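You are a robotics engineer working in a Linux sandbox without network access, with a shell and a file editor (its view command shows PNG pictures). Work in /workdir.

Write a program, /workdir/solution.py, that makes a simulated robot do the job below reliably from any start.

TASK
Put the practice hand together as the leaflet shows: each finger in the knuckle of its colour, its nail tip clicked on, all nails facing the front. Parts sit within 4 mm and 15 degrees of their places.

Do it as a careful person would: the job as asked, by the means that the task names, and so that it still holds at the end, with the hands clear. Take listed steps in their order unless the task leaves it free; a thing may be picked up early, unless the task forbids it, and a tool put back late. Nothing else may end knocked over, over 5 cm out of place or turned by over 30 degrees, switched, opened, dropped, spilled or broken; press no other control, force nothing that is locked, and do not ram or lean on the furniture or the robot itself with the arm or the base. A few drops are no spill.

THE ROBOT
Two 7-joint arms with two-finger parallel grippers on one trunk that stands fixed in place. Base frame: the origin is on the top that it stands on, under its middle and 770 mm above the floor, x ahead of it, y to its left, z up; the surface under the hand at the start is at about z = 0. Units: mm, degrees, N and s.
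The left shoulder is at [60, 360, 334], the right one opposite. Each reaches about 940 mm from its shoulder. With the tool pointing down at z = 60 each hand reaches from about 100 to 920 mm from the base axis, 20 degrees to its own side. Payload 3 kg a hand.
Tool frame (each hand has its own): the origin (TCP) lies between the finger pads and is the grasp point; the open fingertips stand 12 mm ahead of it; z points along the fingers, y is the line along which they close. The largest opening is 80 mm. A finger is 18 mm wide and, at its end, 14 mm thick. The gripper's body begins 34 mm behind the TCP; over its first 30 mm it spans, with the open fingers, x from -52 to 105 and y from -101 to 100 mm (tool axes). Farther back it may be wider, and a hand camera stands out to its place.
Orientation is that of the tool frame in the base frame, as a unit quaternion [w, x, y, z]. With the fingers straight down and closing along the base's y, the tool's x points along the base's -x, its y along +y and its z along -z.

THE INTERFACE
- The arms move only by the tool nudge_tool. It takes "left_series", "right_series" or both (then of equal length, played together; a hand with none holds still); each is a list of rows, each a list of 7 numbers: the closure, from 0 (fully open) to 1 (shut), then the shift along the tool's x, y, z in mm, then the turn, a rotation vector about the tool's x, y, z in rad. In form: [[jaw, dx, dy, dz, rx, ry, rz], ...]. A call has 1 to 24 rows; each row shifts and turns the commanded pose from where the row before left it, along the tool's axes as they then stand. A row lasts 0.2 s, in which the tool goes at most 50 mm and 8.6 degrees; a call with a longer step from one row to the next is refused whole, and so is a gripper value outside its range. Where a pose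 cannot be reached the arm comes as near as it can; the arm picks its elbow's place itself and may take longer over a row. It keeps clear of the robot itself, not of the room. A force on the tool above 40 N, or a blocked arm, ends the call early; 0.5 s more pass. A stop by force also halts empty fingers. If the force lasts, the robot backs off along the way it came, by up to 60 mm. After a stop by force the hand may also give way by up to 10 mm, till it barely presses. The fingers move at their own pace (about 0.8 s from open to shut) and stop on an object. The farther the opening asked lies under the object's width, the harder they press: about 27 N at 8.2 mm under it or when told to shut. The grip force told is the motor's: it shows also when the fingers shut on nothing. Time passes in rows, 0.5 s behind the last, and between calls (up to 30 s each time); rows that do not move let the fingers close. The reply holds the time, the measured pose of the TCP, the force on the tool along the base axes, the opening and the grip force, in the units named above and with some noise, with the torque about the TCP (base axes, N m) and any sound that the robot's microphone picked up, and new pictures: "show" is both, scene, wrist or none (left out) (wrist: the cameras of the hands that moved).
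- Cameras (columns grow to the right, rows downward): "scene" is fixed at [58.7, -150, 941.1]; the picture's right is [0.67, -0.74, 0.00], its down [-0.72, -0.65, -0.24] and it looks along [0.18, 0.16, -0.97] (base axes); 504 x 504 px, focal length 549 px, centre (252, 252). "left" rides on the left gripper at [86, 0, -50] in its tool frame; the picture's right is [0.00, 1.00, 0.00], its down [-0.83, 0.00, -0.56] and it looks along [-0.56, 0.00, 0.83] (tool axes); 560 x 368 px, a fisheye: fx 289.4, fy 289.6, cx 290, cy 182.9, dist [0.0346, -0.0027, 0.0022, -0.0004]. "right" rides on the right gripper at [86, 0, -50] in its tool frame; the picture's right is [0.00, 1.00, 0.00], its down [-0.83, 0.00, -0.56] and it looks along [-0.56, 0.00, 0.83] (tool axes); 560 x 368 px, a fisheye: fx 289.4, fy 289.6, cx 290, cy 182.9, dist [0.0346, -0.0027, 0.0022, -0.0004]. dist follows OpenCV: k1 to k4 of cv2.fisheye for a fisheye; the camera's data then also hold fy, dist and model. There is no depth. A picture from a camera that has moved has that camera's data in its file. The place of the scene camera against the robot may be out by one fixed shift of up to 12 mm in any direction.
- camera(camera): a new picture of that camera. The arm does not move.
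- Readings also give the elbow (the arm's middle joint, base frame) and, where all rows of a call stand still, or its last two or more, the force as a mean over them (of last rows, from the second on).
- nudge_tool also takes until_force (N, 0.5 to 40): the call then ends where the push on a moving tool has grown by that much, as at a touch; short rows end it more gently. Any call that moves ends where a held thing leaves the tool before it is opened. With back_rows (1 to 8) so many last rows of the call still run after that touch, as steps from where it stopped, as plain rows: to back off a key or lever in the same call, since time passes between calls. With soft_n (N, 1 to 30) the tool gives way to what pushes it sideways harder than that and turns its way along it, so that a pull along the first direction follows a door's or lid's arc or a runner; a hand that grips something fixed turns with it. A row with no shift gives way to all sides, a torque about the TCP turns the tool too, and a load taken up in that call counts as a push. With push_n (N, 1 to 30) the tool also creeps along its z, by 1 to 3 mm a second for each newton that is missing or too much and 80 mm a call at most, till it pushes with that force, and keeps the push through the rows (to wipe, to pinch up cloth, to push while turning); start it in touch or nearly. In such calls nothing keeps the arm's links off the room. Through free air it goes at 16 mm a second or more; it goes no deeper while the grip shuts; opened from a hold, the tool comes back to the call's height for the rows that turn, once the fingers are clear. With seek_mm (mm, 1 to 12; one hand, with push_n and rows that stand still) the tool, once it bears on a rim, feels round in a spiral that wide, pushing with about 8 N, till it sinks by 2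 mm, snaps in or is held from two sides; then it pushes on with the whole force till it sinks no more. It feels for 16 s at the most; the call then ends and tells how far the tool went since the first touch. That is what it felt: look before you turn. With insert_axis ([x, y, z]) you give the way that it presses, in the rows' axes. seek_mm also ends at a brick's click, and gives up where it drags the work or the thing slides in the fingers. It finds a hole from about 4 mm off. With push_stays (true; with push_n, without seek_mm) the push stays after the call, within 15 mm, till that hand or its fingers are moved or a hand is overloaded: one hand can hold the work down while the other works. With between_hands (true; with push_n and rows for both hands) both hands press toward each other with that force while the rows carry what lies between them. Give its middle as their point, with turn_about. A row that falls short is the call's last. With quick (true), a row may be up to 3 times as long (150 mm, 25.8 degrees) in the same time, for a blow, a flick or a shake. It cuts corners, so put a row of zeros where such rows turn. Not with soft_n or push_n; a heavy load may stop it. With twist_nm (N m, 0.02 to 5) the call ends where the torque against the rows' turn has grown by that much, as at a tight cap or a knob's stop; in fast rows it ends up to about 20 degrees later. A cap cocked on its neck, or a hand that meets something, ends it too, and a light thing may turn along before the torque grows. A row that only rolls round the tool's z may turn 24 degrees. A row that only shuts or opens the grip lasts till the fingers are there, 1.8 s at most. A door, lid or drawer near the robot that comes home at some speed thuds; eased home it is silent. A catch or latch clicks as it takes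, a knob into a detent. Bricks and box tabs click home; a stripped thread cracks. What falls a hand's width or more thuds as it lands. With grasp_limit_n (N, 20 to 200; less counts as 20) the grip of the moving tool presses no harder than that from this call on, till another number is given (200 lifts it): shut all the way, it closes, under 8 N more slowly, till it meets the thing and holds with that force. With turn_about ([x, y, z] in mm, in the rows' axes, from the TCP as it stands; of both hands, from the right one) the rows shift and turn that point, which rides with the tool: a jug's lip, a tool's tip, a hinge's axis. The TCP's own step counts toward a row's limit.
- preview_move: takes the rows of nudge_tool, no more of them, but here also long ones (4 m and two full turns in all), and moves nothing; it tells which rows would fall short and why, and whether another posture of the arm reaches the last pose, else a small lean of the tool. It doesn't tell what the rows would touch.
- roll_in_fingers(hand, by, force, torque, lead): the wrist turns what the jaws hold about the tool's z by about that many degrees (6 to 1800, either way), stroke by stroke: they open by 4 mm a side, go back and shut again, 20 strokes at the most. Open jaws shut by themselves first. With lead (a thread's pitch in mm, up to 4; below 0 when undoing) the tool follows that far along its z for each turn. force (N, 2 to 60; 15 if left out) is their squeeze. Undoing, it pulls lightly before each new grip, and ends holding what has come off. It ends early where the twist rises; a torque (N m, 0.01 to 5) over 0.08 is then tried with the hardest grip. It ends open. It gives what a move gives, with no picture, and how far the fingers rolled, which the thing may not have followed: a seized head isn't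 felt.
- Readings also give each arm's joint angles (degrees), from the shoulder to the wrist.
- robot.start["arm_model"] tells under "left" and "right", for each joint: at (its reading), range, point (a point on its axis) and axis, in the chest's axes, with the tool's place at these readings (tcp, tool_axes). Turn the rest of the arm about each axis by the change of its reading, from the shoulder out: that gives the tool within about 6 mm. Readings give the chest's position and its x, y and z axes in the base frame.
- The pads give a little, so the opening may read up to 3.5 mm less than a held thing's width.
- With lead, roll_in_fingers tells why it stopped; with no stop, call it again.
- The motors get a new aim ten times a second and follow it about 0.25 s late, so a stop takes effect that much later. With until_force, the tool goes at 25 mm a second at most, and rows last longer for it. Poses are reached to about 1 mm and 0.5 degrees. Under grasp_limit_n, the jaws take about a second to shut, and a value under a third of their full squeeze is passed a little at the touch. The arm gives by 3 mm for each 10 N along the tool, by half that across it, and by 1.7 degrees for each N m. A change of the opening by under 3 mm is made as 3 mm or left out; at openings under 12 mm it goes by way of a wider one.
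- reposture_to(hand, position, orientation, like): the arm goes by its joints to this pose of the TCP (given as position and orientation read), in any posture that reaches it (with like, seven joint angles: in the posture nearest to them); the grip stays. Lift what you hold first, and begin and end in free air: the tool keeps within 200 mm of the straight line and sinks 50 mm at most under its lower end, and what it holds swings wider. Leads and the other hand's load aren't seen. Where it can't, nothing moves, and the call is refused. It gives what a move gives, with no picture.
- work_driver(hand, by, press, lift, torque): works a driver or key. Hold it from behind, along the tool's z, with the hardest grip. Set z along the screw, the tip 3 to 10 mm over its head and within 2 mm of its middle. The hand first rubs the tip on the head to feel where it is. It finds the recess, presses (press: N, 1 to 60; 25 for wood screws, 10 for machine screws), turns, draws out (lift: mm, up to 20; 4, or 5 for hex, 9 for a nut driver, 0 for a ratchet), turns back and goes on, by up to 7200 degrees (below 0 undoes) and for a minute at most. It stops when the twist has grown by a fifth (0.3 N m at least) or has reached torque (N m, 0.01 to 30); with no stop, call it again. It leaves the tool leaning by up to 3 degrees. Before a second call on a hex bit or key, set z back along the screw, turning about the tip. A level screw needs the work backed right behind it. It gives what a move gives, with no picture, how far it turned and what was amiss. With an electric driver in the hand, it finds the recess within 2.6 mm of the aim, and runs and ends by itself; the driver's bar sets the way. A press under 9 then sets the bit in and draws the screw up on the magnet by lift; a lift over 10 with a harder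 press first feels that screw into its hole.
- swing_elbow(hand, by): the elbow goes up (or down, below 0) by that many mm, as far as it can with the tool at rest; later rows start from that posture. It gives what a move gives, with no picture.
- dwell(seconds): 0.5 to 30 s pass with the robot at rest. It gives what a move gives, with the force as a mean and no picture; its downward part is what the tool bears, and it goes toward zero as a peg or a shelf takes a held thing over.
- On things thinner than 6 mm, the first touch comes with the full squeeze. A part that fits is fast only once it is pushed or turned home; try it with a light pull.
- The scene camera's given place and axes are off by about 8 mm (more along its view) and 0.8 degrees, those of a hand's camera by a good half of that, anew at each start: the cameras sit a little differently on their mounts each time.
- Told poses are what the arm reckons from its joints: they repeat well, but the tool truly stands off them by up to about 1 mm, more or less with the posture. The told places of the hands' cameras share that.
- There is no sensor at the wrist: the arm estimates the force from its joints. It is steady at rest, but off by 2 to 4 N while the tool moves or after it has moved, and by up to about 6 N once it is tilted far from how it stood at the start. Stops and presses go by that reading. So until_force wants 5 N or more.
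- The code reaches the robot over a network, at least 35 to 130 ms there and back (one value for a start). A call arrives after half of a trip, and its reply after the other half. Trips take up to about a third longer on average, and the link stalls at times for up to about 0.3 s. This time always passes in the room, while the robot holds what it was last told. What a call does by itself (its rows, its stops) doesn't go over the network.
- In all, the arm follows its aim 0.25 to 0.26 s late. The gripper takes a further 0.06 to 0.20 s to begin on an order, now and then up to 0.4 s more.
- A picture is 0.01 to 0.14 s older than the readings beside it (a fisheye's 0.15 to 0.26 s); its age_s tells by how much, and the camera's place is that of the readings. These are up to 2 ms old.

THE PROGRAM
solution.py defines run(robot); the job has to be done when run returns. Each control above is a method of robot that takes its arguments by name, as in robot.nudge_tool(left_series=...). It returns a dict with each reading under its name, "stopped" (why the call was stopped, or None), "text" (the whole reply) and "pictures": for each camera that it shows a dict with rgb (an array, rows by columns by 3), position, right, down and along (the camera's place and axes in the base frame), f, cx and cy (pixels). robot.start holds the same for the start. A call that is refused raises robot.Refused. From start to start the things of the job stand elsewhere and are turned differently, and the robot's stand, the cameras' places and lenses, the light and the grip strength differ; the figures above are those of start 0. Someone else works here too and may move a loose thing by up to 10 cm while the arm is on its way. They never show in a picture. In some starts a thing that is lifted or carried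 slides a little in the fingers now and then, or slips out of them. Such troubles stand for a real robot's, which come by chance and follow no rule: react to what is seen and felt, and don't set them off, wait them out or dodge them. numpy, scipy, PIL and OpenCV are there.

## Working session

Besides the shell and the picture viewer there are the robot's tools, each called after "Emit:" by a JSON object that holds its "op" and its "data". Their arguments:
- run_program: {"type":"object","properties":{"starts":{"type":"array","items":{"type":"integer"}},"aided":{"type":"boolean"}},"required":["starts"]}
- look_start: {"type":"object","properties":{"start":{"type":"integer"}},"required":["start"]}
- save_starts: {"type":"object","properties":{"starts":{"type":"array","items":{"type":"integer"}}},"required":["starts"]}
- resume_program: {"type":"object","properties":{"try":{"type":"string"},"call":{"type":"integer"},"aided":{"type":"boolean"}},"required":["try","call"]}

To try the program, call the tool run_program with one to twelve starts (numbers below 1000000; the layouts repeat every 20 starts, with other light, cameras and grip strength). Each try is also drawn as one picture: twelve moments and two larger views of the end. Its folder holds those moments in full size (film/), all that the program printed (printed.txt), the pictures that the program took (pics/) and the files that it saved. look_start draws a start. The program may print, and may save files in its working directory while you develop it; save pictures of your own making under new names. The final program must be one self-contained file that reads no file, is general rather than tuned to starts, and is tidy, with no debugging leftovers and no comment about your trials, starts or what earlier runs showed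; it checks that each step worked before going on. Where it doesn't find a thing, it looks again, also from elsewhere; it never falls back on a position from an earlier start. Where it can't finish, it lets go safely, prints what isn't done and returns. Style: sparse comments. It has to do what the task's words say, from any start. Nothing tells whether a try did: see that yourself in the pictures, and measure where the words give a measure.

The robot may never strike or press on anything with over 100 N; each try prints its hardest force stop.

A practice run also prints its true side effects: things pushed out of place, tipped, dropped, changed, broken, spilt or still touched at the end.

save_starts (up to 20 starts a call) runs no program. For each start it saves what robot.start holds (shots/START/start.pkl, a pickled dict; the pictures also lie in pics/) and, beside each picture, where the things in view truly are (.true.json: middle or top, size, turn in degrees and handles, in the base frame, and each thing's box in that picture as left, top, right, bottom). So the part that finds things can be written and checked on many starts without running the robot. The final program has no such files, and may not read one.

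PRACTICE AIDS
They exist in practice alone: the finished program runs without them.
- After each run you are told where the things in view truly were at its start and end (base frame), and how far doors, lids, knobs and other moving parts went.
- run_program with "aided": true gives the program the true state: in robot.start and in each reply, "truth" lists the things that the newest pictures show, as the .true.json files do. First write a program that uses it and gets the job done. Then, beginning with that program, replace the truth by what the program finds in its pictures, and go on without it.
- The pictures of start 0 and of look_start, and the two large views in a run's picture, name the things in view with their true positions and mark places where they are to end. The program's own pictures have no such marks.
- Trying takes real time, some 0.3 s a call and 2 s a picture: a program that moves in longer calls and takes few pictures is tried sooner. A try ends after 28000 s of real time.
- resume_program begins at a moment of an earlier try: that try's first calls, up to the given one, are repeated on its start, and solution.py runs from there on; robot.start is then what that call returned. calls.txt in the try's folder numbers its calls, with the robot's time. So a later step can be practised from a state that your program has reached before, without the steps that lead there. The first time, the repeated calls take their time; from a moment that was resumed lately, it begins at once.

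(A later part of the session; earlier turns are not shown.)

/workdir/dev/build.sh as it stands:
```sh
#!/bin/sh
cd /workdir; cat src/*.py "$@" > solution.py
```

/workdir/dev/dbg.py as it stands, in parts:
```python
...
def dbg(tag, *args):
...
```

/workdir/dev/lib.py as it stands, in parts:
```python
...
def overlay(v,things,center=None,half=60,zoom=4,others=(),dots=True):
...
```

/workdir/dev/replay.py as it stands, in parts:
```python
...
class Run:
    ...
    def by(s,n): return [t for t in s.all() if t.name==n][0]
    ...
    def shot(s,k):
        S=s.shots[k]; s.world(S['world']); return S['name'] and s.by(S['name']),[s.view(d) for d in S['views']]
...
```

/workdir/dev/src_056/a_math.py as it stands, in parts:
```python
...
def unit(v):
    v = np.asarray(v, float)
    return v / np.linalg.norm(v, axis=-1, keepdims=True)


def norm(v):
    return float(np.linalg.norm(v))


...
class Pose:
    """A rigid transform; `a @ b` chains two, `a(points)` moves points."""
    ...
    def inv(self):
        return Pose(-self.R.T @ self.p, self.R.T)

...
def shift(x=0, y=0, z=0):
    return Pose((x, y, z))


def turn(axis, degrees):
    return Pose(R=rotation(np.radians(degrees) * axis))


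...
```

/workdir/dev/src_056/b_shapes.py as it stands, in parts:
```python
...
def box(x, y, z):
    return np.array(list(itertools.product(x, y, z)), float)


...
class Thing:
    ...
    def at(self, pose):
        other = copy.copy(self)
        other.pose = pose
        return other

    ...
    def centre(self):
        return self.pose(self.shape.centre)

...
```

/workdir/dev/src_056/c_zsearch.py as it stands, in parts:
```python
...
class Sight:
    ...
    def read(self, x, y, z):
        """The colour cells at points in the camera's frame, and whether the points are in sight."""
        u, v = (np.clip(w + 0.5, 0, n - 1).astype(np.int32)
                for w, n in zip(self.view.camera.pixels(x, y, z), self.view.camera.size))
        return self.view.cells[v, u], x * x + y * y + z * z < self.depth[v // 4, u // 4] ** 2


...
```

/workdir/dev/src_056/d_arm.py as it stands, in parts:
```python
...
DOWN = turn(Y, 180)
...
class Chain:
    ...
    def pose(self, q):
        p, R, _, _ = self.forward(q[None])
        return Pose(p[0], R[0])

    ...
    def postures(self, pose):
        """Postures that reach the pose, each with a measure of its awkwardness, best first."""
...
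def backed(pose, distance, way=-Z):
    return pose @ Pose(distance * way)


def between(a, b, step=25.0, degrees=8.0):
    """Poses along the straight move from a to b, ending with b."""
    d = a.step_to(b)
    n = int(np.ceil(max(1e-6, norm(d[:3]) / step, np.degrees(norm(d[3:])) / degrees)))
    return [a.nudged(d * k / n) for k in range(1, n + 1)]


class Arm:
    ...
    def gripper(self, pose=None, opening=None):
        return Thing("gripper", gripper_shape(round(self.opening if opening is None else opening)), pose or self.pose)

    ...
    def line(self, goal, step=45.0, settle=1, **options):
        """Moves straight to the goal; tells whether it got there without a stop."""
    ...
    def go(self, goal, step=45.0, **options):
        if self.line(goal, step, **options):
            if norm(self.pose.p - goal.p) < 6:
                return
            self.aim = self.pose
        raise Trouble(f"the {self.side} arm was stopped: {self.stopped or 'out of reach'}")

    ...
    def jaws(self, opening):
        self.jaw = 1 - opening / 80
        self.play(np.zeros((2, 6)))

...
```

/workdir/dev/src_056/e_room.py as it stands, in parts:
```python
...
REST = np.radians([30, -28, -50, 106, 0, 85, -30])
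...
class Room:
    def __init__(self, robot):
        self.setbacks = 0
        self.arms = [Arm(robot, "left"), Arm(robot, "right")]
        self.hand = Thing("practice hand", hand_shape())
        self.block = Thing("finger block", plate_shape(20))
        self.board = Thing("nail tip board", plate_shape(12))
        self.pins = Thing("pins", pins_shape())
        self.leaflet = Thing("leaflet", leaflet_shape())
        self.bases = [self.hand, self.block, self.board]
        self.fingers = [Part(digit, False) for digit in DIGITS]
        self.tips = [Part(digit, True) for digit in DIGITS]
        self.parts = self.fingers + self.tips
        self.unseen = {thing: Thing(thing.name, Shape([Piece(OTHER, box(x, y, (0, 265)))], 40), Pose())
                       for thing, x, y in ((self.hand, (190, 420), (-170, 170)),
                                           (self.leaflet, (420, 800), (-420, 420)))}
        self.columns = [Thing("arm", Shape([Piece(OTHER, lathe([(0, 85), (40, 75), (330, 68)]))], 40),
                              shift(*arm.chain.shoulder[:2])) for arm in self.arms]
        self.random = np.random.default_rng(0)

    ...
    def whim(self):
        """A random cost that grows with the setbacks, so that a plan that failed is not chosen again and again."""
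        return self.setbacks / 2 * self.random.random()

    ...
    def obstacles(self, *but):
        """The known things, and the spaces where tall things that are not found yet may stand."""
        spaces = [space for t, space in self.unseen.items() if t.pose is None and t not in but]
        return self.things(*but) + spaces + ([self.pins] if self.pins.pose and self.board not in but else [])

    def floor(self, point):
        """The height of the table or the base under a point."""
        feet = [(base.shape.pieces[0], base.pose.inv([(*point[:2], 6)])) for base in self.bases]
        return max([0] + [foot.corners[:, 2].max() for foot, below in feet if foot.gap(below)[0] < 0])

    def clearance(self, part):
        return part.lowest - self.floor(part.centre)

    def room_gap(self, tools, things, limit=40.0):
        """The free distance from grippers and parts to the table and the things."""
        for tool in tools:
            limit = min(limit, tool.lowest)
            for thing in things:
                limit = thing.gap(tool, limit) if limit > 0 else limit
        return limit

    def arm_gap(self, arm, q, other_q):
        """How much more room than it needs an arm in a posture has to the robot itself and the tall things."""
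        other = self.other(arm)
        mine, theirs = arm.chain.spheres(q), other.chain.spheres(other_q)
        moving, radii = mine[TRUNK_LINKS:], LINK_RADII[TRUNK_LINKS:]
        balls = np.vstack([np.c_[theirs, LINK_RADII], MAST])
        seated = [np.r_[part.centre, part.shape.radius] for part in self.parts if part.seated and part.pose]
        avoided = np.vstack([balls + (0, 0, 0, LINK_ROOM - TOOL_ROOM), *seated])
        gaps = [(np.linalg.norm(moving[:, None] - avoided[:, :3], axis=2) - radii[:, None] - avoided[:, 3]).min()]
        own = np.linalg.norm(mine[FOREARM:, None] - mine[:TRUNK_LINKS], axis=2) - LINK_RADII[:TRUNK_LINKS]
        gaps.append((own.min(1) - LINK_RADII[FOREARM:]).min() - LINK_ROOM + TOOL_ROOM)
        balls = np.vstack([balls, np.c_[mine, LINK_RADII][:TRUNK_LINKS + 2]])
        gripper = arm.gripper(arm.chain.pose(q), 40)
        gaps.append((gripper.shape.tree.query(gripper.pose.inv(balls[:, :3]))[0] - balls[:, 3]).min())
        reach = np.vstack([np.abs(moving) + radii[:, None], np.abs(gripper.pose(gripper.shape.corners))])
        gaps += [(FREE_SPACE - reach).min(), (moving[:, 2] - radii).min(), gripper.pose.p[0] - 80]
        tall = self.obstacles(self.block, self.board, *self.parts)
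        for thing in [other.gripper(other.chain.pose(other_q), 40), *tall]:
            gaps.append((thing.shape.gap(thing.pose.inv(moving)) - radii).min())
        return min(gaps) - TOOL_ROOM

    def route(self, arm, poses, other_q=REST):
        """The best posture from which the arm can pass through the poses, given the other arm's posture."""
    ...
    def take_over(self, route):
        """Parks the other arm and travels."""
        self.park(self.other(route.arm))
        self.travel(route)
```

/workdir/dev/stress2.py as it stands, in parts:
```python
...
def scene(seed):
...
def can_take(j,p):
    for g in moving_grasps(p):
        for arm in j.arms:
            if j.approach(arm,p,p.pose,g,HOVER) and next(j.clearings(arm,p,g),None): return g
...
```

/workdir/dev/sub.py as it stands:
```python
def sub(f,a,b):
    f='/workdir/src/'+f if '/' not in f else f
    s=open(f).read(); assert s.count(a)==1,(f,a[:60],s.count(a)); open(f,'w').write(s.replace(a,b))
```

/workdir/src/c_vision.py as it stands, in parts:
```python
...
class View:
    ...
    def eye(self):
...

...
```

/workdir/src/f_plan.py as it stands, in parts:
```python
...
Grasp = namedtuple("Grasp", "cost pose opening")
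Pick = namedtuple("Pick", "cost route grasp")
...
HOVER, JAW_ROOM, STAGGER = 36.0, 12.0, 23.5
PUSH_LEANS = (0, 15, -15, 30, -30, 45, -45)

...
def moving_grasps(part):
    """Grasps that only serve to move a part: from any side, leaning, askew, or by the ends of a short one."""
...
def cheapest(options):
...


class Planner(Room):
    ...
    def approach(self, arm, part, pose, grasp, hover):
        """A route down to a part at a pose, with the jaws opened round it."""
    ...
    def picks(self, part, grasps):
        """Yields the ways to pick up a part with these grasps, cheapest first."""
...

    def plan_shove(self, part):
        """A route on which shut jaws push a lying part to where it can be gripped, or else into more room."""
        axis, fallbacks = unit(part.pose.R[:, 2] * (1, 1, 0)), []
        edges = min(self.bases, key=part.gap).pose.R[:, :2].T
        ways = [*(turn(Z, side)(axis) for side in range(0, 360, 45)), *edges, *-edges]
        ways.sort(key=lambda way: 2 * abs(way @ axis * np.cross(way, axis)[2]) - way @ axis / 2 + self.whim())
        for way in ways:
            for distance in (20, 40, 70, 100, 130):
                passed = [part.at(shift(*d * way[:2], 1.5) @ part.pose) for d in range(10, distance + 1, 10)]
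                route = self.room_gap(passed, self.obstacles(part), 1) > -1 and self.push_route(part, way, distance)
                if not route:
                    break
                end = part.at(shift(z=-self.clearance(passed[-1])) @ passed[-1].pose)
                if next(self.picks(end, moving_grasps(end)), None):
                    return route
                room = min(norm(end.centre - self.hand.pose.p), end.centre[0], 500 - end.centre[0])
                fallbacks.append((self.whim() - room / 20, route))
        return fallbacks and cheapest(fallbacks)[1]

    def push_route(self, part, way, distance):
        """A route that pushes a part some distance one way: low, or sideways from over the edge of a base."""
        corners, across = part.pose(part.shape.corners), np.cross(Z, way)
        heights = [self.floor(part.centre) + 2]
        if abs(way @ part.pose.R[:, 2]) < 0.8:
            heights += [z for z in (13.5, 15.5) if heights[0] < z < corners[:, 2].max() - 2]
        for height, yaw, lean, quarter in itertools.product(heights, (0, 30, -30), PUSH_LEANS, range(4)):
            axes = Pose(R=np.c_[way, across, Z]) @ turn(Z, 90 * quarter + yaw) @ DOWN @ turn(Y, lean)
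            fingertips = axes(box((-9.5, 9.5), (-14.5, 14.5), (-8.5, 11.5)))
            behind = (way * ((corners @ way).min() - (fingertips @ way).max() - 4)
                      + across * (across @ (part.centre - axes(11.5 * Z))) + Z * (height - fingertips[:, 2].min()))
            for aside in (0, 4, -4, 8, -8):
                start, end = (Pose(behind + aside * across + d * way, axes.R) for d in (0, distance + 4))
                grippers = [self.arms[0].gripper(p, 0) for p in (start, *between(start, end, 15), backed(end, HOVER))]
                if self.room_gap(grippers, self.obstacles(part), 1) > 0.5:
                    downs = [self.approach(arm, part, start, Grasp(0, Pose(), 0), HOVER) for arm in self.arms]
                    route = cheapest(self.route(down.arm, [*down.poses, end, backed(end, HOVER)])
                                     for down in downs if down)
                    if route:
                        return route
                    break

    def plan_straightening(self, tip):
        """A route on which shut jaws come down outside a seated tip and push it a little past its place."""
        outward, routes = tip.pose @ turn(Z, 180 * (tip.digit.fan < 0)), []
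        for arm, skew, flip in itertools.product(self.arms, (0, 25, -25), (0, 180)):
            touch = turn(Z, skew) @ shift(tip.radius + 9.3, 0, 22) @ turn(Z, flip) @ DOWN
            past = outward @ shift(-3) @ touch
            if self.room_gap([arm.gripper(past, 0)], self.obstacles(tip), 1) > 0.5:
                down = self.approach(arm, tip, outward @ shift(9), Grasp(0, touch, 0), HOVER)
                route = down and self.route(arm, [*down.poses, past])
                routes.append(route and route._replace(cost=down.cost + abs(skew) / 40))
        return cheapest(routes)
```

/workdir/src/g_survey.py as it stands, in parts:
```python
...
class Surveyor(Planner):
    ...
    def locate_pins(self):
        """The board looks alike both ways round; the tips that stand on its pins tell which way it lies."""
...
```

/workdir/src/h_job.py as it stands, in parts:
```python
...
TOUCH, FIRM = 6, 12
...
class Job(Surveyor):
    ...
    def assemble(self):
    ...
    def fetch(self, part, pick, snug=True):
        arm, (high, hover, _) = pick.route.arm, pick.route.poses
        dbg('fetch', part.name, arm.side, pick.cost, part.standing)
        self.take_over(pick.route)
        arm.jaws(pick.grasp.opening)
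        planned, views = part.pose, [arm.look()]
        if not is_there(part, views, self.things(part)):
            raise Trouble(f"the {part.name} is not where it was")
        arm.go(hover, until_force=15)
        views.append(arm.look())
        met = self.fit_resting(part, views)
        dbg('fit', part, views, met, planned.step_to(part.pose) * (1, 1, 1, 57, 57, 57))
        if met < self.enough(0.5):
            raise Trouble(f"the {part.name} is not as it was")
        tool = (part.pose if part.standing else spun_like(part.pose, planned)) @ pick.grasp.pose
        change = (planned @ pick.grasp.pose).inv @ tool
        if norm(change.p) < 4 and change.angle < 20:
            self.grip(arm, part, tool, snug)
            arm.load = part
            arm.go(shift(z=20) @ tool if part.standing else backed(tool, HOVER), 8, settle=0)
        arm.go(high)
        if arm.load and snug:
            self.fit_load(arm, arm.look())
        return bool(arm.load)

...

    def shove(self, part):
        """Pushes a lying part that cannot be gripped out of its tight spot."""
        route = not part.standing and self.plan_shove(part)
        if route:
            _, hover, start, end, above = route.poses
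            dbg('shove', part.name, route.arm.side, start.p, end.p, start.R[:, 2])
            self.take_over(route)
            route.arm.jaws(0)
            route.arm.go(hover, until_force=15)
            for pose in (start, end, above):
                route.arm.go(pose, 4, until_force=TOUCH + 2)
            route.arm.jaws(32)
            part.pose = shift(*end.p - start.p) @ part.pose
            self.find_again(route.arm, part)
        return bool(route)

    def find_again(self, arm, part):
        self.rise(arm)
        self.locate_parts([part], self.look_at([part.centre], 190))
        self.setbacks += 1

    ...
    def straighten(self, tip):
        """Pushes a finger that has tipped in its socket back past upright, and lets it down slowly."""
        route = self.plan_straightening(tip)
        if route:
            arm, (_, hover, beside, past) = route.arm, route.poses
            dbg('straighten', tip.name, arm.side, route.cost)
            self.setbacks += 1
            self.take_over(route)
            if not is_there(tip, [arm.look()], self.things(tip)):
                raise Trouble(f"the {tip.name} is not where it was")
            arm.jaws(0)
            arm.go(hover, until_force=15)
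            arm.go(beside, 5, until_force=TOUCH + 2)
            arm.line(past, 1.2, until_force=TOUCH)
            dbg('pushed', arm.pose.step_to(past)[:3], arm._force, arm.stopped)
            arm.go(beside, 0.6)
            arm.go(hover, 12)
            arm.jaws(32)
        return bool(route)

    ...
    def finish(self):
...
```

View /tmp/v.png

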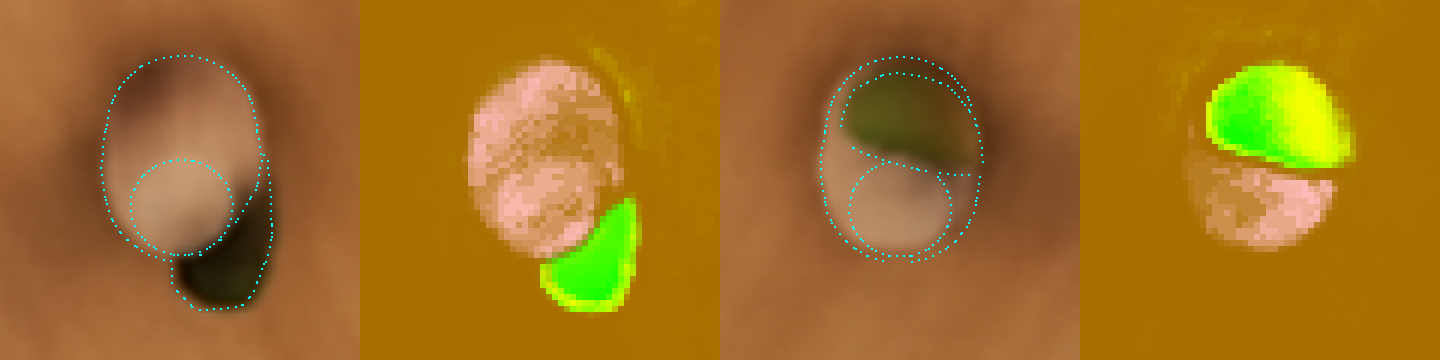

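```bash
cd /workdir/dev; cat > t140.py <<'EOF'
from replay import *
r=Run('065_start176'); j=r.job
_,vs=r.shot(80); p=r.by('middle nail tip')
cv2.imwrite('/tmp/v.png',np.hstack([overlay(v,[p,j.hand,j.leaflet],None,zoom=1)[::-1,::-1] for v in sorted(vs,key=lambda v:norm(v.eye.p-p.centre))[:2]]))
for k in (76,80,93):
    r.shot(k); j.locate_pins()
    for a in j.arms: a.q=REST.copy(); a.pose=a.aim=a.chain.pose(REST); a.opening=32
    axis=unit(p.pose.R[:,2]*(1,1,0)); edges=min(j.bases,key=p.gap).pose.R[:,:2].T
    print(k,p.centre)
    for way in [*(turn(Z,s)(axis) for s in range(0,360,45)),*edges,*-edges]:
        s=''
        for distance in (20,40,70,100,130):
            passed=[p.at(shift(*d*way[:2],1.5)@p.pose) for d in range(10,distance+1,10)]
            if j.room_gap(passed,j.obstacles(p),1)<=-1: s+=' %d:blocked'%distance; break
            rt=j.push_route(p,way,distance)
            if not rt: s+=' %d:noroute'%distance; break
            end=p.at(shift(z=-j.clearance(passed[-1]))@passed[-1].pose)
            s+=' %d:z%.0f/n%d'%(distance,rt.poses[2].p[2],len(list(itertools.islice(j.picks(end,moving_grasps(end)),9))))
        print('  ',way[:2],s)
EOF
time python3 t140.py; cat stress2.py
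```

```text
76 [356.64   7.63   9.77]
   [ 0.18 -0.98]  20:z16/n0 40:z16/n0 70:noroute
   [ 0.82 -0.57]  20:z30/n0 40:noroute
   [0.98 0.18]  20:noroute
   [0.57 0.82]  20:noroute
   [-0.18  0.98]  20:noroute
   [-0.82  0.57]  20:blocked
   [-0.98 -0.18]  20:blocked
   [-0.57 -0.82]  20:blocked
   [ 0.2  -0.98]  20:z16/n0 40:z16/n0 70:noroute
   [0.98 0.2 ]  20:noroute
   [-0.2   0.98]  20:noroute
   [-0.98 -0.2 ]  20:blocked
80 [372.88  -1.52   8.94]
   [ 0.15 -0.99]  20:z16/n0 40:noroute
   [ 0.8 -0.6]  20:noroute
   [0.99 0.15]  20:noroute
   [0.6 0.8]  20:noroute
   [-0.15  0.99]  20:noroute
   [-0.8  0.6]  20:noroute
   [-0.99 -0.15]  20:blocked
   [-0.6 -0.8]  20:blocked
   [ 0.2  -0.98]  20:z16/n0 40:z16/n0 70:noroute
   [0.98 0.2 ]  20:noroute
   [-0.2   0.98]  20:noroute
   [-0.98 -0.2 ]  20:blocked
93 [383.4  -37.88   8.91]
   [ 0.45 -0.89]  20:noroute
   [ 0.95 -0.31]  20:noroute
   [0.89 0.45]  20:noroute
   [0.31 0.95]  20:z28/n0 40:noroute
   [-0.45  0.89]  20:noroute
   [-0.95  0.31]  20:blocked
   [-0.89 -0.45]  20:blocked
   [-0.31 -0.95]  20:noroute
   [ 0.2  -0.98]  20:noroute
   [0.98 0.2 ]  20:noroute
   [-0.2   0.98]  20:z16/n0 40:z16/n0 70:noroute
   [-0.98 -0.2 ]  20:blocked
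from stress import *
import multiprocessing as mp
def scene(seed):
    j,_=layout(seed%100); rng=np.random.default_rng(1000+seed); U=rng.uniform
    k=rng.integers(10); order=j.fingers+[j.tips[i] for i in rng.permutation(5)]
    for p in order[:k]: p.seated=True
    j.follow_hand(); p=order[k]
    while True:
        a=U(0,2*np.pi); x,y=j.hand.pose.p[:2]+U(30,150)*np.array([np.cos(a),np.sin(a)])
        lay(p,x,y,j.floor((x,y)),rng); where='free z%d'%j.floor((x,y))
        if rng.random()<0.6:
            b=j.bases[rng.choice(3,p=(0.6,0.2,0.2))]
            q=rng.integers(4); half=b.shape.pieces[0].corners.max(0)[:2][[q%2,1-q%2]]
            p.pose=b.pose@turn(Z,90*q)@shift(half[0]+p.radius+U(0.5,3),U(-1,1)*half[1],p.radius+0.5)@turn(Z,rng.choice([90,270])+rng.normal()*6)@turn(Y,90)@turn(Z,rng.choice([0,60,90,120,180,240,270,300]))@shift(z=-p.length/2)
            where='edge of '+b.name
        if free(j,p) and norm((p.centre-j.hand.pose.p)[:2])<170 and p.centre[0]>130: return j,p,where
def can_take(j,p):
    for g in moving_grasps(p):
        for arm in j.arms:
            if j.approach(arm,p,p.pose,g,HOVER) and next(j.clearings(arm,p,g),None): return g
def one(seed):
    j,p,where=scene(seed); t0=time.time(); notes=[]; at=j.hand.pose.inv(p.centre).round(); ax=(j.hand.pose.R.T@p.pose.R[:,2]).round(1)
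    for _ in range(3):
        g=can_take(j,p)
        if g: notes.append('take %.1f'%g.cost); break
        rt=j.plan_shove(p)
        if not rt: notes.append('STUCK'); break
        d=rt.poses[3].p-rt.poses[2].p; p.pose=shift(*(d-4*unit(d)))@p.pose; p.pose=shift(z=-j.clearance(p))@p.pose
        notes.append('shove %.0f z%.0f'%(norm(d)-4,rt.poses[2].p[2]))
    print(seed,p.name,where,at,ax,'%.0fs'%(time.time()-t0),notes,flush=True)
if __name__=='__main__':
    seeds=list(map(int,sys.argv[1].split(','))) if len(sys.argv)==2 else range(int(sys.argv[1]),int(sys.argv[2]))
    mp.Pool(2).map(one,seeds,1)
real	0m58.034s
user	0m57.854s
sys	0m0.172s
```

View /tmp/v.png

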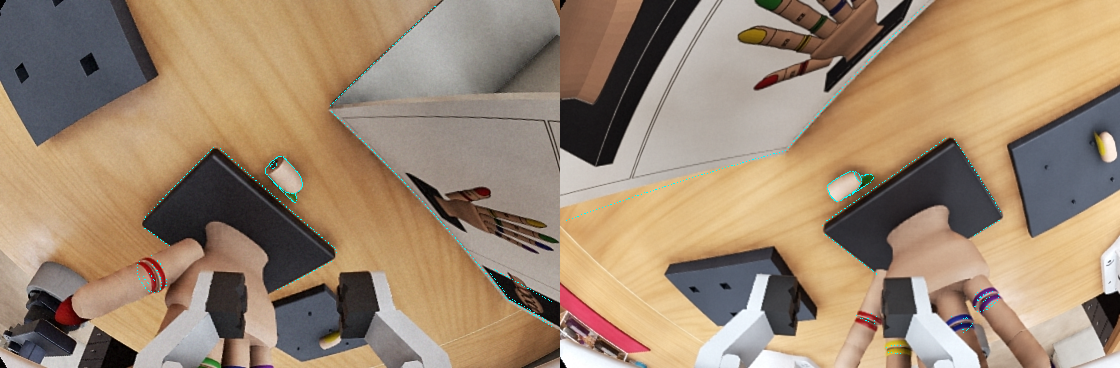

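```bash
cd /workdir/dev; sed -n 1,30p stress.py; cat > stress3.py <<'EOF'
from stress2 import *
def scene3(seed):
    if seed<1000: return scene(seed)
    from replay import Run
    name,k,part={1000:('065_start176',76,'middle nail tip'),1001:('065_start176',80,'middle nail tip'),1002:('065_start176',93,'middle nail tip'),1003:('046_start124',31,'little finger')}[seed]
    r=Run(name); j=r.job; r.shot(k); j.locate_pins()
    for a in j.arms: a.q=REST.copy(); a.pose=a.aim=a.chain.pose(REST); a.opening=32
    return j,r.by(part),name
def one(seed):
    j,p,where=scene3(seed); t0=time.time(); notes=[]; at=j.hand.pose.inv(p.centre).round(); ax=(j.hand.pose.R.T@p.pose.R[:,2]).round(1); c=p.centre.round()
    for j.setbacks in range(1,6):
        g=can_take(j,p)
        if g: notes.append('take'); break
        rt=j.plan_shove(p)
        if not rt: notes.append('STUCK'); break
        d=rt.poses[3].p-rt.poses[2].p; p.pose=shift(*(d-4*unit(d)))@p.pose; p.pose=shift(z=-j.clearance(p))@p.pose
        notes.append('%.0f/z%.0f'%(norm(d)-4,rt.poses[2].p[2]))
    if notes!=['take']: print(seed,p.name,c[:2],at[:2],ax[:2],'%.0fs'%(time.time()-t0),*notes,flush=True)
    return notes
if __name__=='__main__':
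    seeds=list(map(int,sys.argv[1].split(','))) if len(sys.argv)==2 else range(int(sys.argv[1]),int(sys.argv[2]))
    R=mp.Pool(2).map(one,seeds,1)
    print('direct',sum(r==['take'] for r in R),'failed',[s for s,r in zip(seeds,R) if r[-1]!='take'],'of',len(R))
EOF
(time python3 stress3.py 0 80) > /tmp/base.txt 2>&1; cat /tmp/base.txt
```

```text
from replay import *
def lay(p,x,y,z,rng):
    p.pose=shift(x,y,z+p.radius+0.5)@turn(Z,rng.uniform(0,360))@turn(Y,90)@turn(Z,rng.choice([0,60,90,120,180,240,270,300])+rng.uniform(-10,10))@shift(z=-p.length/2)
def free(j,p): return all(t.gap(p,3)>-0.3 for t in j.obstacles(p)) and all(norm(p.centre[:2]-a.chain.shoulder[:2])>125 for a in j.arms)
def layout(seed):
    rng=np.random.default_rng(seed)
    r=Run('034_start56'); j=r.job; r.shot(0)
    for a in j.arms: a.q=REST.copy(); a.pose=a.aim=a.chain.pose(REST); a.opening=32
    j.locate_pins(); j.board.pose=j.pins.pose
    U=rng.uniform
    while True:
        j.hand.pose=shift(U(228,340),U(-36,36))@turn(Z,U(-180,180))
        new=shift(U(275,330),U(218,242))@turn(Z,U(-105,-75))
        old=spun_like(j.block.pose,Pose(R=j.block.pose.R))
        if (new.inv@old).angle>90: old=old@turn(Z,180)
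        for f in j.fingers: f.pose=new@old.inv@f.pose
        j.block.pose=new
        j.board.pose=j.pins.pose=shift(U(236,297),U(-258,-210))@turn(Z,U(-108,-64))
        if min(j.hand.gap(j.block),j.hand.gap(j.board))>15: break
    c=j.leaflet.centre; yaw=np.degrees(np.arctan2(j.leaflet.pose.R[1,0],j.leaflet.pose.R[0,0]))
    while True:
        j.leaflet.pose=shift(U(527,650),U(-172,-40))@turn(Z,U(-108,-72))@shift(*-j.leaflet.shape.centre[:2])
        if min(j.leaflet.gap(b) for b in j.bases)>25: break
    order={'ring':0,'index':1,'little':2,'thumb':3,'middle':4}; yaws={'thumb':-15,'index':10,'middle':22,'ring':-8,'little':14}
    for t in j.tips: t.pose=j.board.pose@shift(*PINS[order[t.digit.name]])@turn(Z,yaws[t.digit.name])
    for t in rng.permutation(j.tips)[:rng.integers(0,4)]:
        foot=t.pose.p
        while True:
            lay(t,foot[0]+U(-28,28),foot[1]+U(-28,28),12,rng)
            if free(j,t) and j.board.shape.gap(j.board.pose.inv([t.centre*(1,1,0)+(0,0,6)]))[0]<-5: break
18 index nail tip [255. 145.] [-130.    8.] [-0.1 -1. ] 15s 20/z17 40/z16 take
7 middle finger [289. 115.] [87. -5.] [-0.1  1. ] 36s 20/z30 40/z17 20/z17 20/z17 20/z17
28 ring nail tip [259.  11.] [-11.  66.] [ 1. -0.] 6s 40/z17 take
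30 little finger [312.  61.] [-84. -23.] [-0.1 -1. ] 6s 20/z17 take
19 little finger [210.  23.] [ -2. -65.] [-1.   0.1] 30s 20/z17 STUCK
31 middle nail tip [304. -85.] [-59.  -3.] [-1.  -0.2] 9s STUCK
32 thumb finger [199.  81.] [-87.  21.] [-0.2 -1. ] 26s 20/z30 take
34 middle nail tip [259.  -9.] [35. 32.] [-0.6  0.8] 29s 70/z31 take
38 thumb finger [184. -52.] [-52.  90.] [-1.  -0.2] 25s 20/z16 take
45 index nail tip [319. -81.] [-85. -20.] [-0.  1.] 25s 100/z30 take
46 middle finger [259.  -6.] [-34. -67.] [-1.   0.1] 10s 40/z30 take
55 thumb finger [392.  47.] [-34.  65.] [-1.  0.] 9s 40/z17 take
61 little nail tip [189.   6.] [-50.  65.] [-1. -0.] 13s STUCK
64 little nail tip [415. -32.] [-61.  64.] [-1.  -0.1] 19s 20/z17 STUCK
60 middle finger [207. -16.] [ 47. -36.] [-1.  -0.3] 42s 20/z31 take
67 middle finger [358. -10.] [85. 10.] [ 0. -1.] 7s 40/z17 take
72 thumb nail tip [309.  51.] [-84. -23.] [0.2 1. ] 8s 20/z30 take
65 little nail tip [204.  61.] [-62.  21.] [ 1.  -0.2] 24s 20/z31 STUCK
74 ring nail tip [286. -72.] [-84.   5.] [0.1 1. ] 13s 20/z30 take
73 thumb finger [260.  70.] [-86. -13.] [0.1 1. ] 19s 20/z17 take
78 little nail tip [357.  44.] [84.  5.] [-0.1  1. ] 8s 40/z17 take
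direct 59 failed [7, 19, 31, 61, 64, 65] of 80

real	3m44.223s
user	7m17.518s
sys	0m1.721s
```

```bash
cd /workdir/dev; cat > /tmp/p.py <<'EOF'
from sub import sub
sub('e_room.py','''        seated = [np.r_[part.centre, part.shape.radius] for part in self.parts if part.seated and part.pose]
''','''        seated = [np.r_[part.pose(f * part.shape.corners[:, 2].max() * Z), 16]
                  for part in self.parts if part.seated and part.pose for f in (0.2, 0.5, 0.8)]
''')
sub('f_plan.py','PUSH_LEANS = (0, 15, -15, 30, -30, 45, -45)','PUSH_LEANS = (0, 7, -7, 15, -15, 30, -30, 45, -45)')
EOF
PYTHONPATH=. python3 /tmp/p.py; time python3 stress3.py 7,19,31,61,64,65,1000,1001,1002,1003
```

```text
19 little finger [210.  23.] [ -2. -65.] [-1.   0.1] 9s 70/z15 take
31 middle nail tip [304. -85.] [-59.  -3.] [-1.  -0.2] 10s STUCK
61 little nail tip [189.   6.] [-50.  65.] [-1. -0.] 15s STUCK
7 middle finger [289. 115.] [87. -5.] [-0.1  1. ] 50s 20/z30 40/z17 20/z15 20/z17 20/z15
64 little nail tip [415. -32.] [-61.  64.] [-1.  -0.1] 24s 20/z17 STUCK
65 little nail tip [204.  61.] [-62.  21.] [ 1.  -0.2] 31s 20/z31 STUCK
1000 middle nail tip [357.   8.] [-29.  64.] [ 1. -0.] 124s 20/z30 20/z29 20/z15 20/z14 STUCK
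1001 middle nail tip [373.  -2.] [-17.  77.] [ 1.  -0.1] 111s 40/z29 20/z14 20/z13 20/z14 20/z13
1003 little finger [335. 137.] [-95. -49.] [-0.3  1. ] 7s 20/z15 take
1002 middle nail tip [383. -38.] [21. 81.] [1.  0.3] 82s 20/z28 20/z15 40/z26 take
direct 0 failed [7, 31, 61, 64, 65, 1000, 1001] of 10
real	4m25.909s
user	7m41.504s
sys	0m0.618s
```

```bash
cd /workdir/dev; cat > t141.py <<'EOF'
from stress3 import *
j,p,_=scene3(int(sys.argv[1])); part=p
e=j.hand.pose.R[:,0]
for way in (e,-e):
  for distance in (40,100):
    corners, across = part.pose(part.shape.corners), np.cross(Z, way); height=2; out=[]
    for yaw, lean, quarter in itertools.product((0,15,-15,30,-30), PUSH_LEANS, range(4)):
        axes = Pose(R=np.c_[way, across, Z]) @ turn(Z, 90 * quarter + yaw) @ DOWN @ turn(Y, lean)
        fingertips = axes(box((-9.5, 9.5), (-14.5, 14.5), (-8.5, 11.5)))
        behind = (way * ((corners @ way).min() - (fingertips @ way).max() - 4) + across * (across @ (part.centre - axes(11.5 * Z))) + Z * (height - fingertips[:, 2].min()))
        for aside in (0, 4, -4, 8, -8):
            start, end = (Pose(behind + aside * across + d * way, axes.R) for d in (0, distance + 4))
            grippers = [j.arms[0].gripper(q, 0) for q in (start, *between(start, end, 15), backed(end, HOVER))]
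            if j.room_gap(grippers, j.obstacles(part), 1) > 0.5:
                s=''
                for arm in j.arms:
                    ps_=arm.chain.postures(start)
                    g=max([j.arm_gap(arm,q,REST) for _,q in ps_[:8]],default=-99)
                    ge=max([j.arm_gap(arm,q,REST) for _,q in arm.chain.postures(end)[:8]],default=-99)
                    d=j.approach(arm, part, start, Grasp(0, Pose(), 0), HOVER)
                    s+=' %d/%d%s%s'%(g,ge,'A' if d else '','R' if d and j.route(arm,[*d.poses,end,backed(end,HOVER)]) else '')
                out.append('y%d l%d q%d a%d:%s'%(yaw,lean,quarter,aside,s)); break
    print(way[:2],distance,' | '.join(out))
EOF
python3 t141.py 1001; python3 t141.py 1000
```

```text
[ 0.2  -0.98] 40 y0 l7 q3 a4: -23/-24 -29/-39 | y0 l30 q1 a-8: -20/-16 -20/-16 | y15 l30 q1 a-8: -20/-16 -20/-16 | y-15 l30 q1 a-8: -17/-12 -17/-12 | y30 l-7 q3 a0: 9/6AR -22/-42 | y30 l-15 q3 a-4: 16/18AR -2/-18
[ 0.2  -0.98] 100 y0 l7 q3 a4: -23/-24 -29/-24 | y0 l30 q1 a-8: -20/-10 -20/-10 | y15 l30 q1 a-8: -20/-10 -20/-10 | y-15 l30 q1 a-8: -17/-6 -17/-6
[-0.2   0.98] 40 y0 l7 q1 a-4: -24/-23 -24/-34 | y0 l30 q3 a8: -13/-17 -13/-17 | y15 l30 q3 a8: -12/-16 -12/-16 | y-15 l7 q1 a-8: -32/-19 -20/-37 | y-15 l30 q3 a8: -9/-13 -9/-13
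[-0.2   0.98] 100 y0 l7 q1 a-4: -24/-22 -24/-22 | y0 l30 q3 a8: -13/-23 -13/-23 | y15 l30 q3 a8: -12/-15 -12/-15 | y-15 l30 q3 a8: -9/-19 -9/-19
[ 0.2  -0.98] 40 y30 l-7 q3 a8: 2/0AR -21/-35 | y30 l-15 q3 a8: 12/17AR 0/-14AR
[ 0.2  -0.98] 100 y0 l30 q1 a4: -24/-13 -24/-13
[-0.2   0.98] 40 
[-0.2   0.98] 100 
```

```bash
cd /workdir/dev; python3 - <<'EOF'
s=open('../src/f_plan.py').read()
a=s.index('    def plan_shove'); b=s.index('    def plan_straightening')
s=s[:a]+'''    def plan_shove(self, part):
        """A push that brings a lying part to where it can be gripped, or else farther from where it has lain."""
        axis, fallbacks = unit(part.pose.R[:, 2] * (1, 1, 0)), []
        edges = min(self.bases, key=part.gap).pose.R[:, :2].T
        ways = [*(turn(Z, side)(axis) for side in range(0, 360, 45)), *edges, *-edges]
        ways.sort(key=lambda way: 2 * abs(way @ axis * np.cross(way, axis)[2]) - way @ axis / 2 + self.whim())
        for way in ways:
            for distance in (20, 40, 70, 100, 130):
                passed = [part.at(shift(*d * way[:2], 1.5) @ part.pose) for d in range(10, distance + 1, 10)]
                push = self.room_gap(passed, self.obstacles(part), 1) > -1 and self.plan_push(part, way, distance)
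                if not push:
                    break
                end = part.at(shift(z=-self.clearance(passed[-1])) @ passed[-1].pose)
                if next(self.picks(end, moving_grasps(end)), None):
                    return push
                gain = min(end.centre[0] - 100, *(norm(end.centre - spot) for spot in (part.centre, *self.tight_spots)))
                fallbacks.append((self.whim() - gain / 10, push))
        return fallbacks and cheapest(fallbacks)[1]

    def plan_push(self, part, way, distance):
        """A push with the shut jaws, or with one of the open ones: low, or sideways from over the edge of a base."""
        corners, across = part.pose(part.shape.corners), np.cross(Z, way)
        heights = [self.floor(part.centre) + 2]
        if abs(way @ part.pose.R[:, 2]) < 0.8:
            heights += [z for z in (13.5, 15.5) if heights[0] < z < part.pose.p[2] + part.radius - 1]
        for height, (opening, span), yaw, lean, quarter in itertools.product(
                heights, PUSHERS, (0, 30, -30), PUSH_LEANS, range(4)):
            axes = Pose(R=np.c_[way, across, Z]) @ turn(Z, 90 * quarter + yaw) @ DOWN @ turn(Y, lean)
            pusher = axes(box((-9.5, 9.5), span, (-8.5, 11.5)))
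            behind = (way * ((corners @ way).min() - (pusher @ way).max() - 4) + Z * (height - pusher[:, 2].min())
                      + across * (across @ (part.centre - axes((0, np.mean(span), 11.5)))))
            for aside in (0, 4, -4, 8, -8):
                start, end = (Pose(behind + aside * across + d * way, axes.R) for d in (0, distance + 4))
                poses = (start, backed(start, 10), *between(start, end, 15), backed(end, HOVER))
                grippers = [self.arms[0].gripper(pose, opening) for pose in poses]
                if self.room_gap(grippers, self.obstacles(part), 1) > 0.5 and self.room_gap(grippers[:2], [part]) > 1:
                    grasp = Grasp(0, Pose(), opening)
                    downs = [self.approach(arm, part, start, grasp, HOVER) for arm in self.arms]
                    route = cheapest(self.route(down.arm, [*down.poses, end, poses[-1]]) for down in downs if down)
                    if route:
                        return Pick(route.cost, route, grasp)
                    break

'''+s[b:]
s=s.replace('PUSH_LEANS = (0, 7, -7, 15, -15, 30, -30, 45, -45)','PUSH_LEANS = (0, 7, -7, 15, -15, 30, -30, 45, -45)\nPUSHERS = [(0, (-14.5, 14.5)), (80, (40, 54.5)), (80, (-54.5, -40))]')
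open('../src/f_plan.py','w').write(s)
from sub import sub
sub('e_room.py','        self.setbacks = 0\n','        self.setbacks, self.tight_spots = 0, []\n')
s=open('../src/h_job.py').read()
a=s.index('    def shove'); b=s.index('    def find_again')
s=s[:a]+'''    def shove(self, part):
        """Pushes a lying part that cannot be gripped out of its tight spot."""
        push = not part.standing and self.plan_shove(part)
        if push:
            arm, (high, hover, start, end, _) = push.route.arm, push.route.poses
            dbg('shove', part.name, arm.side, push.grasp.opening, start.p, end.p, start.R[:, 2])
            self.tight_spots.append(part.centre)
            self.take_over(push.route)
            arm.jaws(push.grasp.opening)
            arm.go(hover, until_force=15)
            arm.go(start, 4, until_force=TOUCH + 2)
            arm.line(end, 4, until_force=TOUCH + 2)
            part.pose = shift(*arm.aim.p - start.p) @ part.pose
            arm.go(backed(arm.aim, HOVER), 8)
            arm.jaws(32)
            self.find_again(arm, part)
        return bool(push)

'''.replace('(high, hover','(_, hover')+s[b:]
open('../src/h_job.py','w').write(s)
s=open('stress3.py').read()
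s=s.replace("        d=rt.poses[3]","        op=rt.grasp.opening; rt=rt.route; j.tight_spots.append(p.centre); d=rt.poses[3]").replace("'%.0f/z%.0f'%(norm(d)-4,rt.poses[2].p[2])","'%.0f/z%.0f/o%d'%(norm(d)-4,rt.poses[2].p[2],op)")
open('stress3.py','w').write(s)
EOF
time timeout 570 python3 stress3.py 1000,1001,1002,7,31,61,64,65
```

```text
1001 middle nail tip [373.  -2.] [-17.  77.] [ 1.  -0.1] 73s 40/z14/o80 take
1002 middle nail tip [383. -38.] [21. 81.] [1.  0.3] 44s 20/z29/o80 take
7 middle finger [289. 115.] [87. -5.] [-0.1  1. ] 28s 70/z15/o80 take
31 middle nail tip [304. -85.] [-59.  -3.] [-1.  -0.2] 18s 40/z31/o80 take
1000 middle nail tip [357.   8.] [-29.  64.] [ 1. -0.] 269s 40/z15/o0 40/z29/o80 40/z14/o80 take
64 little nail tip [415. -32.] [-61.  64.] [-1.  -0.1] 54s 40/z27/o80 take
65 little nail tip [204.  61.] [-62.  21.] [ 1.  -0.2] 51s 100/z31/o80 take
real	9m30.013s
user	0m0.336s
sys	0m0.080s
```

```bash
cd /workdir/dev; cat > /tmp/p.py <<'EOF'
from sub import sub
sub('f_plan.py','''                poses = (start, backed(start, 10), *between(start, end, 15), backed(end, HOVER))
                grippers = [self.arms[0].gripper(pose, opening) for pose in poses]
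                if self.room_gap(grippers, self.obstacles(part), 1) > 0.5 and self.room_gap(grippers[:2], [part]) > 1:
                    grasp = Grasp(0, Pose(), opening)
                    downs = [self.approach(arm, part, start, grasp, HOVER) for arm in self.arms]
                    route = cheapest(self.route(down.arm, [*down.poses, end, poses[-1]]) for down in downs if down)
''','''                if (clear([start, backed(start, 10)], opening, self.obstacles())
                        and clear([backed(end, HOVER), *between(start, end, 15)[::-1]], opening, self.obstacles(part))):
                    grasp = Grasp(0, Pose(), opening)
                    downs = [self.approach(arm, part, start, grasp, HOVER) for arm in self.arms]
                    route = cheapest(self.route(down.arm, [*down.poses, end, backed(end, HOVER)])
                                     for down in downs if down)
''')
sub('f_plan.py','''        corners, across = part.pose(part.shape.corners), np.cross(Z, way)
''','''        def clear(poses, opening, things):
            return all(self.room_gap([self.arms[0].gripper(pose, opening)], things, 1) > 0.5 for pose in poses)

        corners, across = part.pose(part.shape.corners), np.cross(Z, way)
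''')
EOF
PYTHONPATH=. python3 /tmp/p.py
cat > t142.py <<'EOF'
from stress3 import *
import cProfile,pstats
j,p,_=scene3(61); j.setbacks=1
pr=cProfile.Profile(); pr.enable(); t0=time.time(); r=j.plan_shove(p); pr.disable(); print(time.time()-t0, r and (r.grasp.opening,r.route.poses[2].p,r.route.poses[3].p))
pstats.Stats(pr).sort_stats('cumtime').print_stats(14)
EOF
timeout 560 python3 t142.py | cut -c1-140 | grep -v "^$"
```

```text
103.04748392105103 (80, array([157.33,  63.54,  15.57]), array([136.41,  24.83,  15.57]))
         78670665 function calls (78670435 primitive calls) in 103.046 seconds
   Ordered by: cumulative time
   List reduced from 246 to 14 due to restriction <14>
   ncalls  tottime  percall  cumtime  percall filename:lineno(function)
        1    0.001    0.001  103.047  103.047 /workdir/src/f_plan.py:207(plan_shove)
       12    0.193    0.016   85.687    7.141 /workdir/src/f_plan.py:226(plan_push)
     4424    0.032    0.000   61.910    0.014 /workdir/src/f_plan.py:96(approach)
    28714    0.108    0.000   50.768    0.002 /workdir/src/e_room.py:61(room_gap)
   146578    4.974    0.000   50.381    0.000 /workdir/src/b_shapes.py:143(gap)
     1358    0.048    0.000   49.919    0.037 /workdir/src/e_room.py:91(route)
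   100796    0.052    0.000   37.598    0.000 {built-in method builtins.all}
    21775    0.030    0.000   37.479    0.002 /workdir/src/f_plan.py:228(clear)
    45847    0.033    0.000   37.439    0.001 /workdir/src/f_plan.py:229(<genexpr>)
    88526    0.388    0.000   33.854    0.000 /workdir/src/b_shapes.py:104(gap)
     3685    3.526    0.001   33.237    0.009 /workdir/src/d_arm.py:39(converge)
   945235    8.601    0.000   32.685    0.000 /workdir/src/b_shapes.py:54(gap)
     1358    0.164    0.000   31.643    0.023 /workdir/src/d_arm.py:60(postures)
  2235158   30.957    0.000   30.957    0.000 {method 'reduce' of 'numpy.ufunc' objects}
```

```bash
cd /workdir/dev; cat > e35.py <<'EOF'

FROM = ('065_start176', 76)


def SETUP(job):
    job.surveyed = True; job.locate_pins(); job.setbacks = 1; _STATE['strict'] = 7
    job.work = lambda: (job.assemble(), job.finish())
EOF
sh build.sh dev/dbg.py dev/e35.py
```

```text
(no output)
```

Emit:
{"op": "resume_program", "data": {"try": "065_start176", "call": 452}}

```text
start 176: the program ran to its end; ended at 2354 s after 653 calls; force stops 0; side effects: none; picture: runs/066_start176/film.png
truly, at the start (base frame, mm): practice hand middle [300.0, -34.0, 66.0], turned -78.0 degrees; practice thumb middle [331.0, 261.0, 29.0], turned -90.0 degrees; practice index finger middle [308.0, 153.0, 40.0], turned -122.0 degrees; practice middle finger middle [262.0, 248.0, 45.0], turned -94.0 degrees; practice ring finger middle [320.0, 207.0, 42.0], turned -77.0 degrees; practice little finger middle [250.0, 193.0, 34.0], turned -112.0 degrees; red nail tip middle [238.0, -201.0, 31.0], turned -103.0 degrees; yellow nail tip middle [302.0, -240.0, 20.0], turned 98.0 degrees; green nail tip middle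 [241.0, -285.0, 21.0], turned -98.0 degrees; blue nail tip middle [302.0, -172.0, 31.0], turned -96.0 degrees; purple nail tip middle [306.0, -282.0, 31.0], turned -74.0 degrees; practice hand leaflet middle [579.0, -136.0, 133.0], turned -72.0 degrees
truly, at the end (base frame, mm): practice hand middle [300.0, -34.0, 66.0], turned -78.0 degrees; practice thumb middle [286.0, 35.0, 98.0], turned -78.0 degrees; practice index finger middle [292.0, 4.0, 147.0], turned -78.0 degrees; practice middle finger middle [298.0, -23.0, 156.0], turned -78.0 degrees; practice ring finger middle [303.0, -49.0, 150.0], turned -78.0 degrees; practice little finger middle [308.0, -74.0, 133.0], turned -77.0 degrees; red nail tip middle [282.0, 54.0, 125.0], turned -75.0 degrees; yellow nail tip middle [291.0, 9.0, 192.0], turned -76.0 degrees; green nail tip middle [298.0, -23.0, 206.0], turned -77.0 degrees; blue nail tip middle [304.0, -53.0, 197.0], turned -79.0 degrees; purple nail tip middle [310.0, -83.0, 171.0], turned -77.0 degrees
the practice hand is complete
```

```bash
cd /workdir; grep -v "swing\|swung\|  step\|shares\| load#\| base#\|socket\| down [0-9-]\|snap\|^     \|bases\|either\|calibrated" $(ls -d runs/* | tail -1)/log.txt | cut -c1-170 | head -70
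```

```text
c0 t0 r430 shove middle nail tip left 0 [358.21  49.77  14.57] [366.22   6.5   14.57] [-0.09 -0.08 -0.99]
c20 t808 r458 confirm middle nail tip 0.81 [364. -29.   9.]
c20 t808 r458 parts 1 1 1
c26 t817 r464 confirm middle nail tip 0.77 [365. -29.   9.]
c26 t817 r464 parts 1 0 0
c26 t817 r551 shove middle nail tip left 80 [328.53 -95.    30.21] [356.28 -60.85  30.21] [-0.39  0.32 -0.87]
c38 t881 r568 parts 0 1 0
c86 t954 r610 confirm middle nail tip 0.00 [365. -28.   9.]
c86 t954 r610 parts 1 1 1
c101 t985 r623 confirm middle nail tip 0.73 [364. -28.  10.]
c101 t985 r623 parts 1 0 0
c101 t985 r703 shove middle nail tip left 0 [338.82   0.59  30.21] [357.22 -14.82  30.21] [-0.32 -0.38 -0.87]
c116 t1051 r721 confirm middle nail tip 0.76 [365. -30.  10.]
c116 t1051 r721 parts 1 1 1
c126 t1069 r729 confirm middle nail tip 0.72 [365. -31.  10.]
c126 t1069 r729 parts 1 0 0
c126 t1069 r831 shove middle nail tip left 80 [328.36 -95.86  30.21] [356.74 -62.24  30.21] [-0.38  0.32 -0.87]
c138 t1131 r846 parts 0 1 0
c192 t1217 r894 confirm middle nail tip 0.88 [366. -31.   9.]
c192 t1217 r894 parts 1 1 1
c205 t1245 r907 confirm middle nail tip 0.76 [366. -31.  10.]
c205 t1245 r907 parts 1 0 0
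c205 t1245 r1012 shove middle nail tip left 80 [329.42 -96.25  30.21] [357.48 -62.36  30.21] [-0.39  0.32 -0.87]
c218 t1310 r1029 parts 0 1 0
c273 t1402 r1078 confirm middle nail tip 0.00 [365. -29.   9.]
c273 t1402 r1078 parts 1 1 1
c282 t1417 r1087 confirm middle nail tip 0.78 [366. -31.  10.]
c282 t1417 r1087 parts 1 0 0
c282 t1417 r1183 shove middle nail tip left 80 [328.7  -95.93  30.21] [357.01 -62.25  30.21] [-0.38  0.32 -0.87]
c294 t1480 r1201 parts 0 1 0
c346 t1565 r1252 confirm middle nail tip 0.00 [366. -31.  12.]
c346 t1565 r1252 parts 1 1 1
c359 t1592 r1266 confirm middle nail tip 0.77 [366. -31.  10.]
c359 t1592 r1266 parts 1 0 0
c359 t1592 r1353 shove middle nail tip left 0 [340.12  -1.52  30.21] [358.53 -16.93  30.21] [-0.32 -0.38 -0.87]
c380 t1669 r1375 confirm middle nail tip 0.46 [374. -42.  19.]
c380 t1669 r1375 parts 1 1 1
c386 t1676 r1379 confirm middle nail tip 0.74 [368. -47.   9.]
c386 t1676 r1379 parts 1 0 0
c386 t1676 r1441 shove middle nail tip right 80 [323.02  17.51  30.21] [338.14  -1.13  30.21] [-0.39 -0.32 -0.87]
c398 t1736 r1463 confirm middle nail tip 0.81 [372. -54.   9.]
c398 t1736 r1463 parts 1 1 1
c401 t1739 r1466 confirm middle nail tip 0.79 [372. -55.   9.]
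c401 t1739 r1466 parts 1 0 0
c401 t1739 r1537 shove middle nail tip right 80 [383.62 -66.32  28.07] [ 430.4  -123.66   28.07] [-0.09 -0.08 -0.99]
c427 t1822 r1573 confirm middle nail tip 0.78 [379. -98.  10.]
c427 t1822 r1573 parts 1 0 0
c427 t1822 r1577 fetch middle nail tip right 5.53 False
c438 t1851 r1594 fit#0 middle nail tip 0.77 [ 0.64  0.07  0.63 -1.65 -0.23  2.62]
c442 t1857 r1597 grip 9.10 [-0.32  0.37  0.08] [ 1.9 -3.   1.2]
c444 t1860 r1671 set down middle nail tip [439.56 179.98  16.32]
c466 t1936 r1728 confirm middle nail tip 0.79 [440. 185.  10.]
c466 t1936 r1728 parts 1 0 0
c466 t1936 r1771 fetch middle nail tip left 1.52 False
c475 t1984 r1790 fit#1 middle nail tip 0.77 [-0.28 -0.87 -0.7  -1.44  0.13 -0.19]
c479 t1990 r1793 grip -0.80 [0.04 0.35 0.46] [ 0.6 -0.5  0.9]
c481 t1993 r1860 set down middle nail tip [442.4  175.05  14.42]
c500 t2064 r1901 confirm middle nail tip 0.77 [441. 182.  10.]
c500 t2064 r1901 parts 1 0 0
c500 t2064 r1934 fetch middle nail tip right 15.35 False
c509 t2113 r1952 fit#2 middle nail tip 0.79 [-0.37 -0.36  0.16 -0.74  0.2   0.71]
c513 t2119 r1955 grip -0.80 [ 0.02 -0.01  0.08] [ 0.3 -1.4  1.1]
c517 t2123 r1973 handover middle nail tip 7.40 [399.63  -5.73 271.67] [400.    10.35 292.2 ]
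c528 t2152 r1996 fit#4 middle nail tip 0.76 [ 0.43  0.79  1.49  0.96 -0.69 -2.71]
c532 t2158 r2000 grip 0.00 [ 0.43  0.11 -0.23] [0.6 0.6 0.8]
c559 t2193 r2042 seated#12 middle nail tip
c560 t2194 r2044 fetch index nail tip left 3.45 False
c568 t2211 r2056 fit#13 index nail tip 0.83 [-0.17 -0.88  1.42 -0.08 -1.09  0.46]
c572 t2217 r2059 grip -1.20 [-0.18  0.08 -0.72] [-0.4  0.   0.1]
c576 t2222 r2064 handover index nail tip 2.21 [399.83   2.64 272.8 ] [400.   -17.32 287.32]
```

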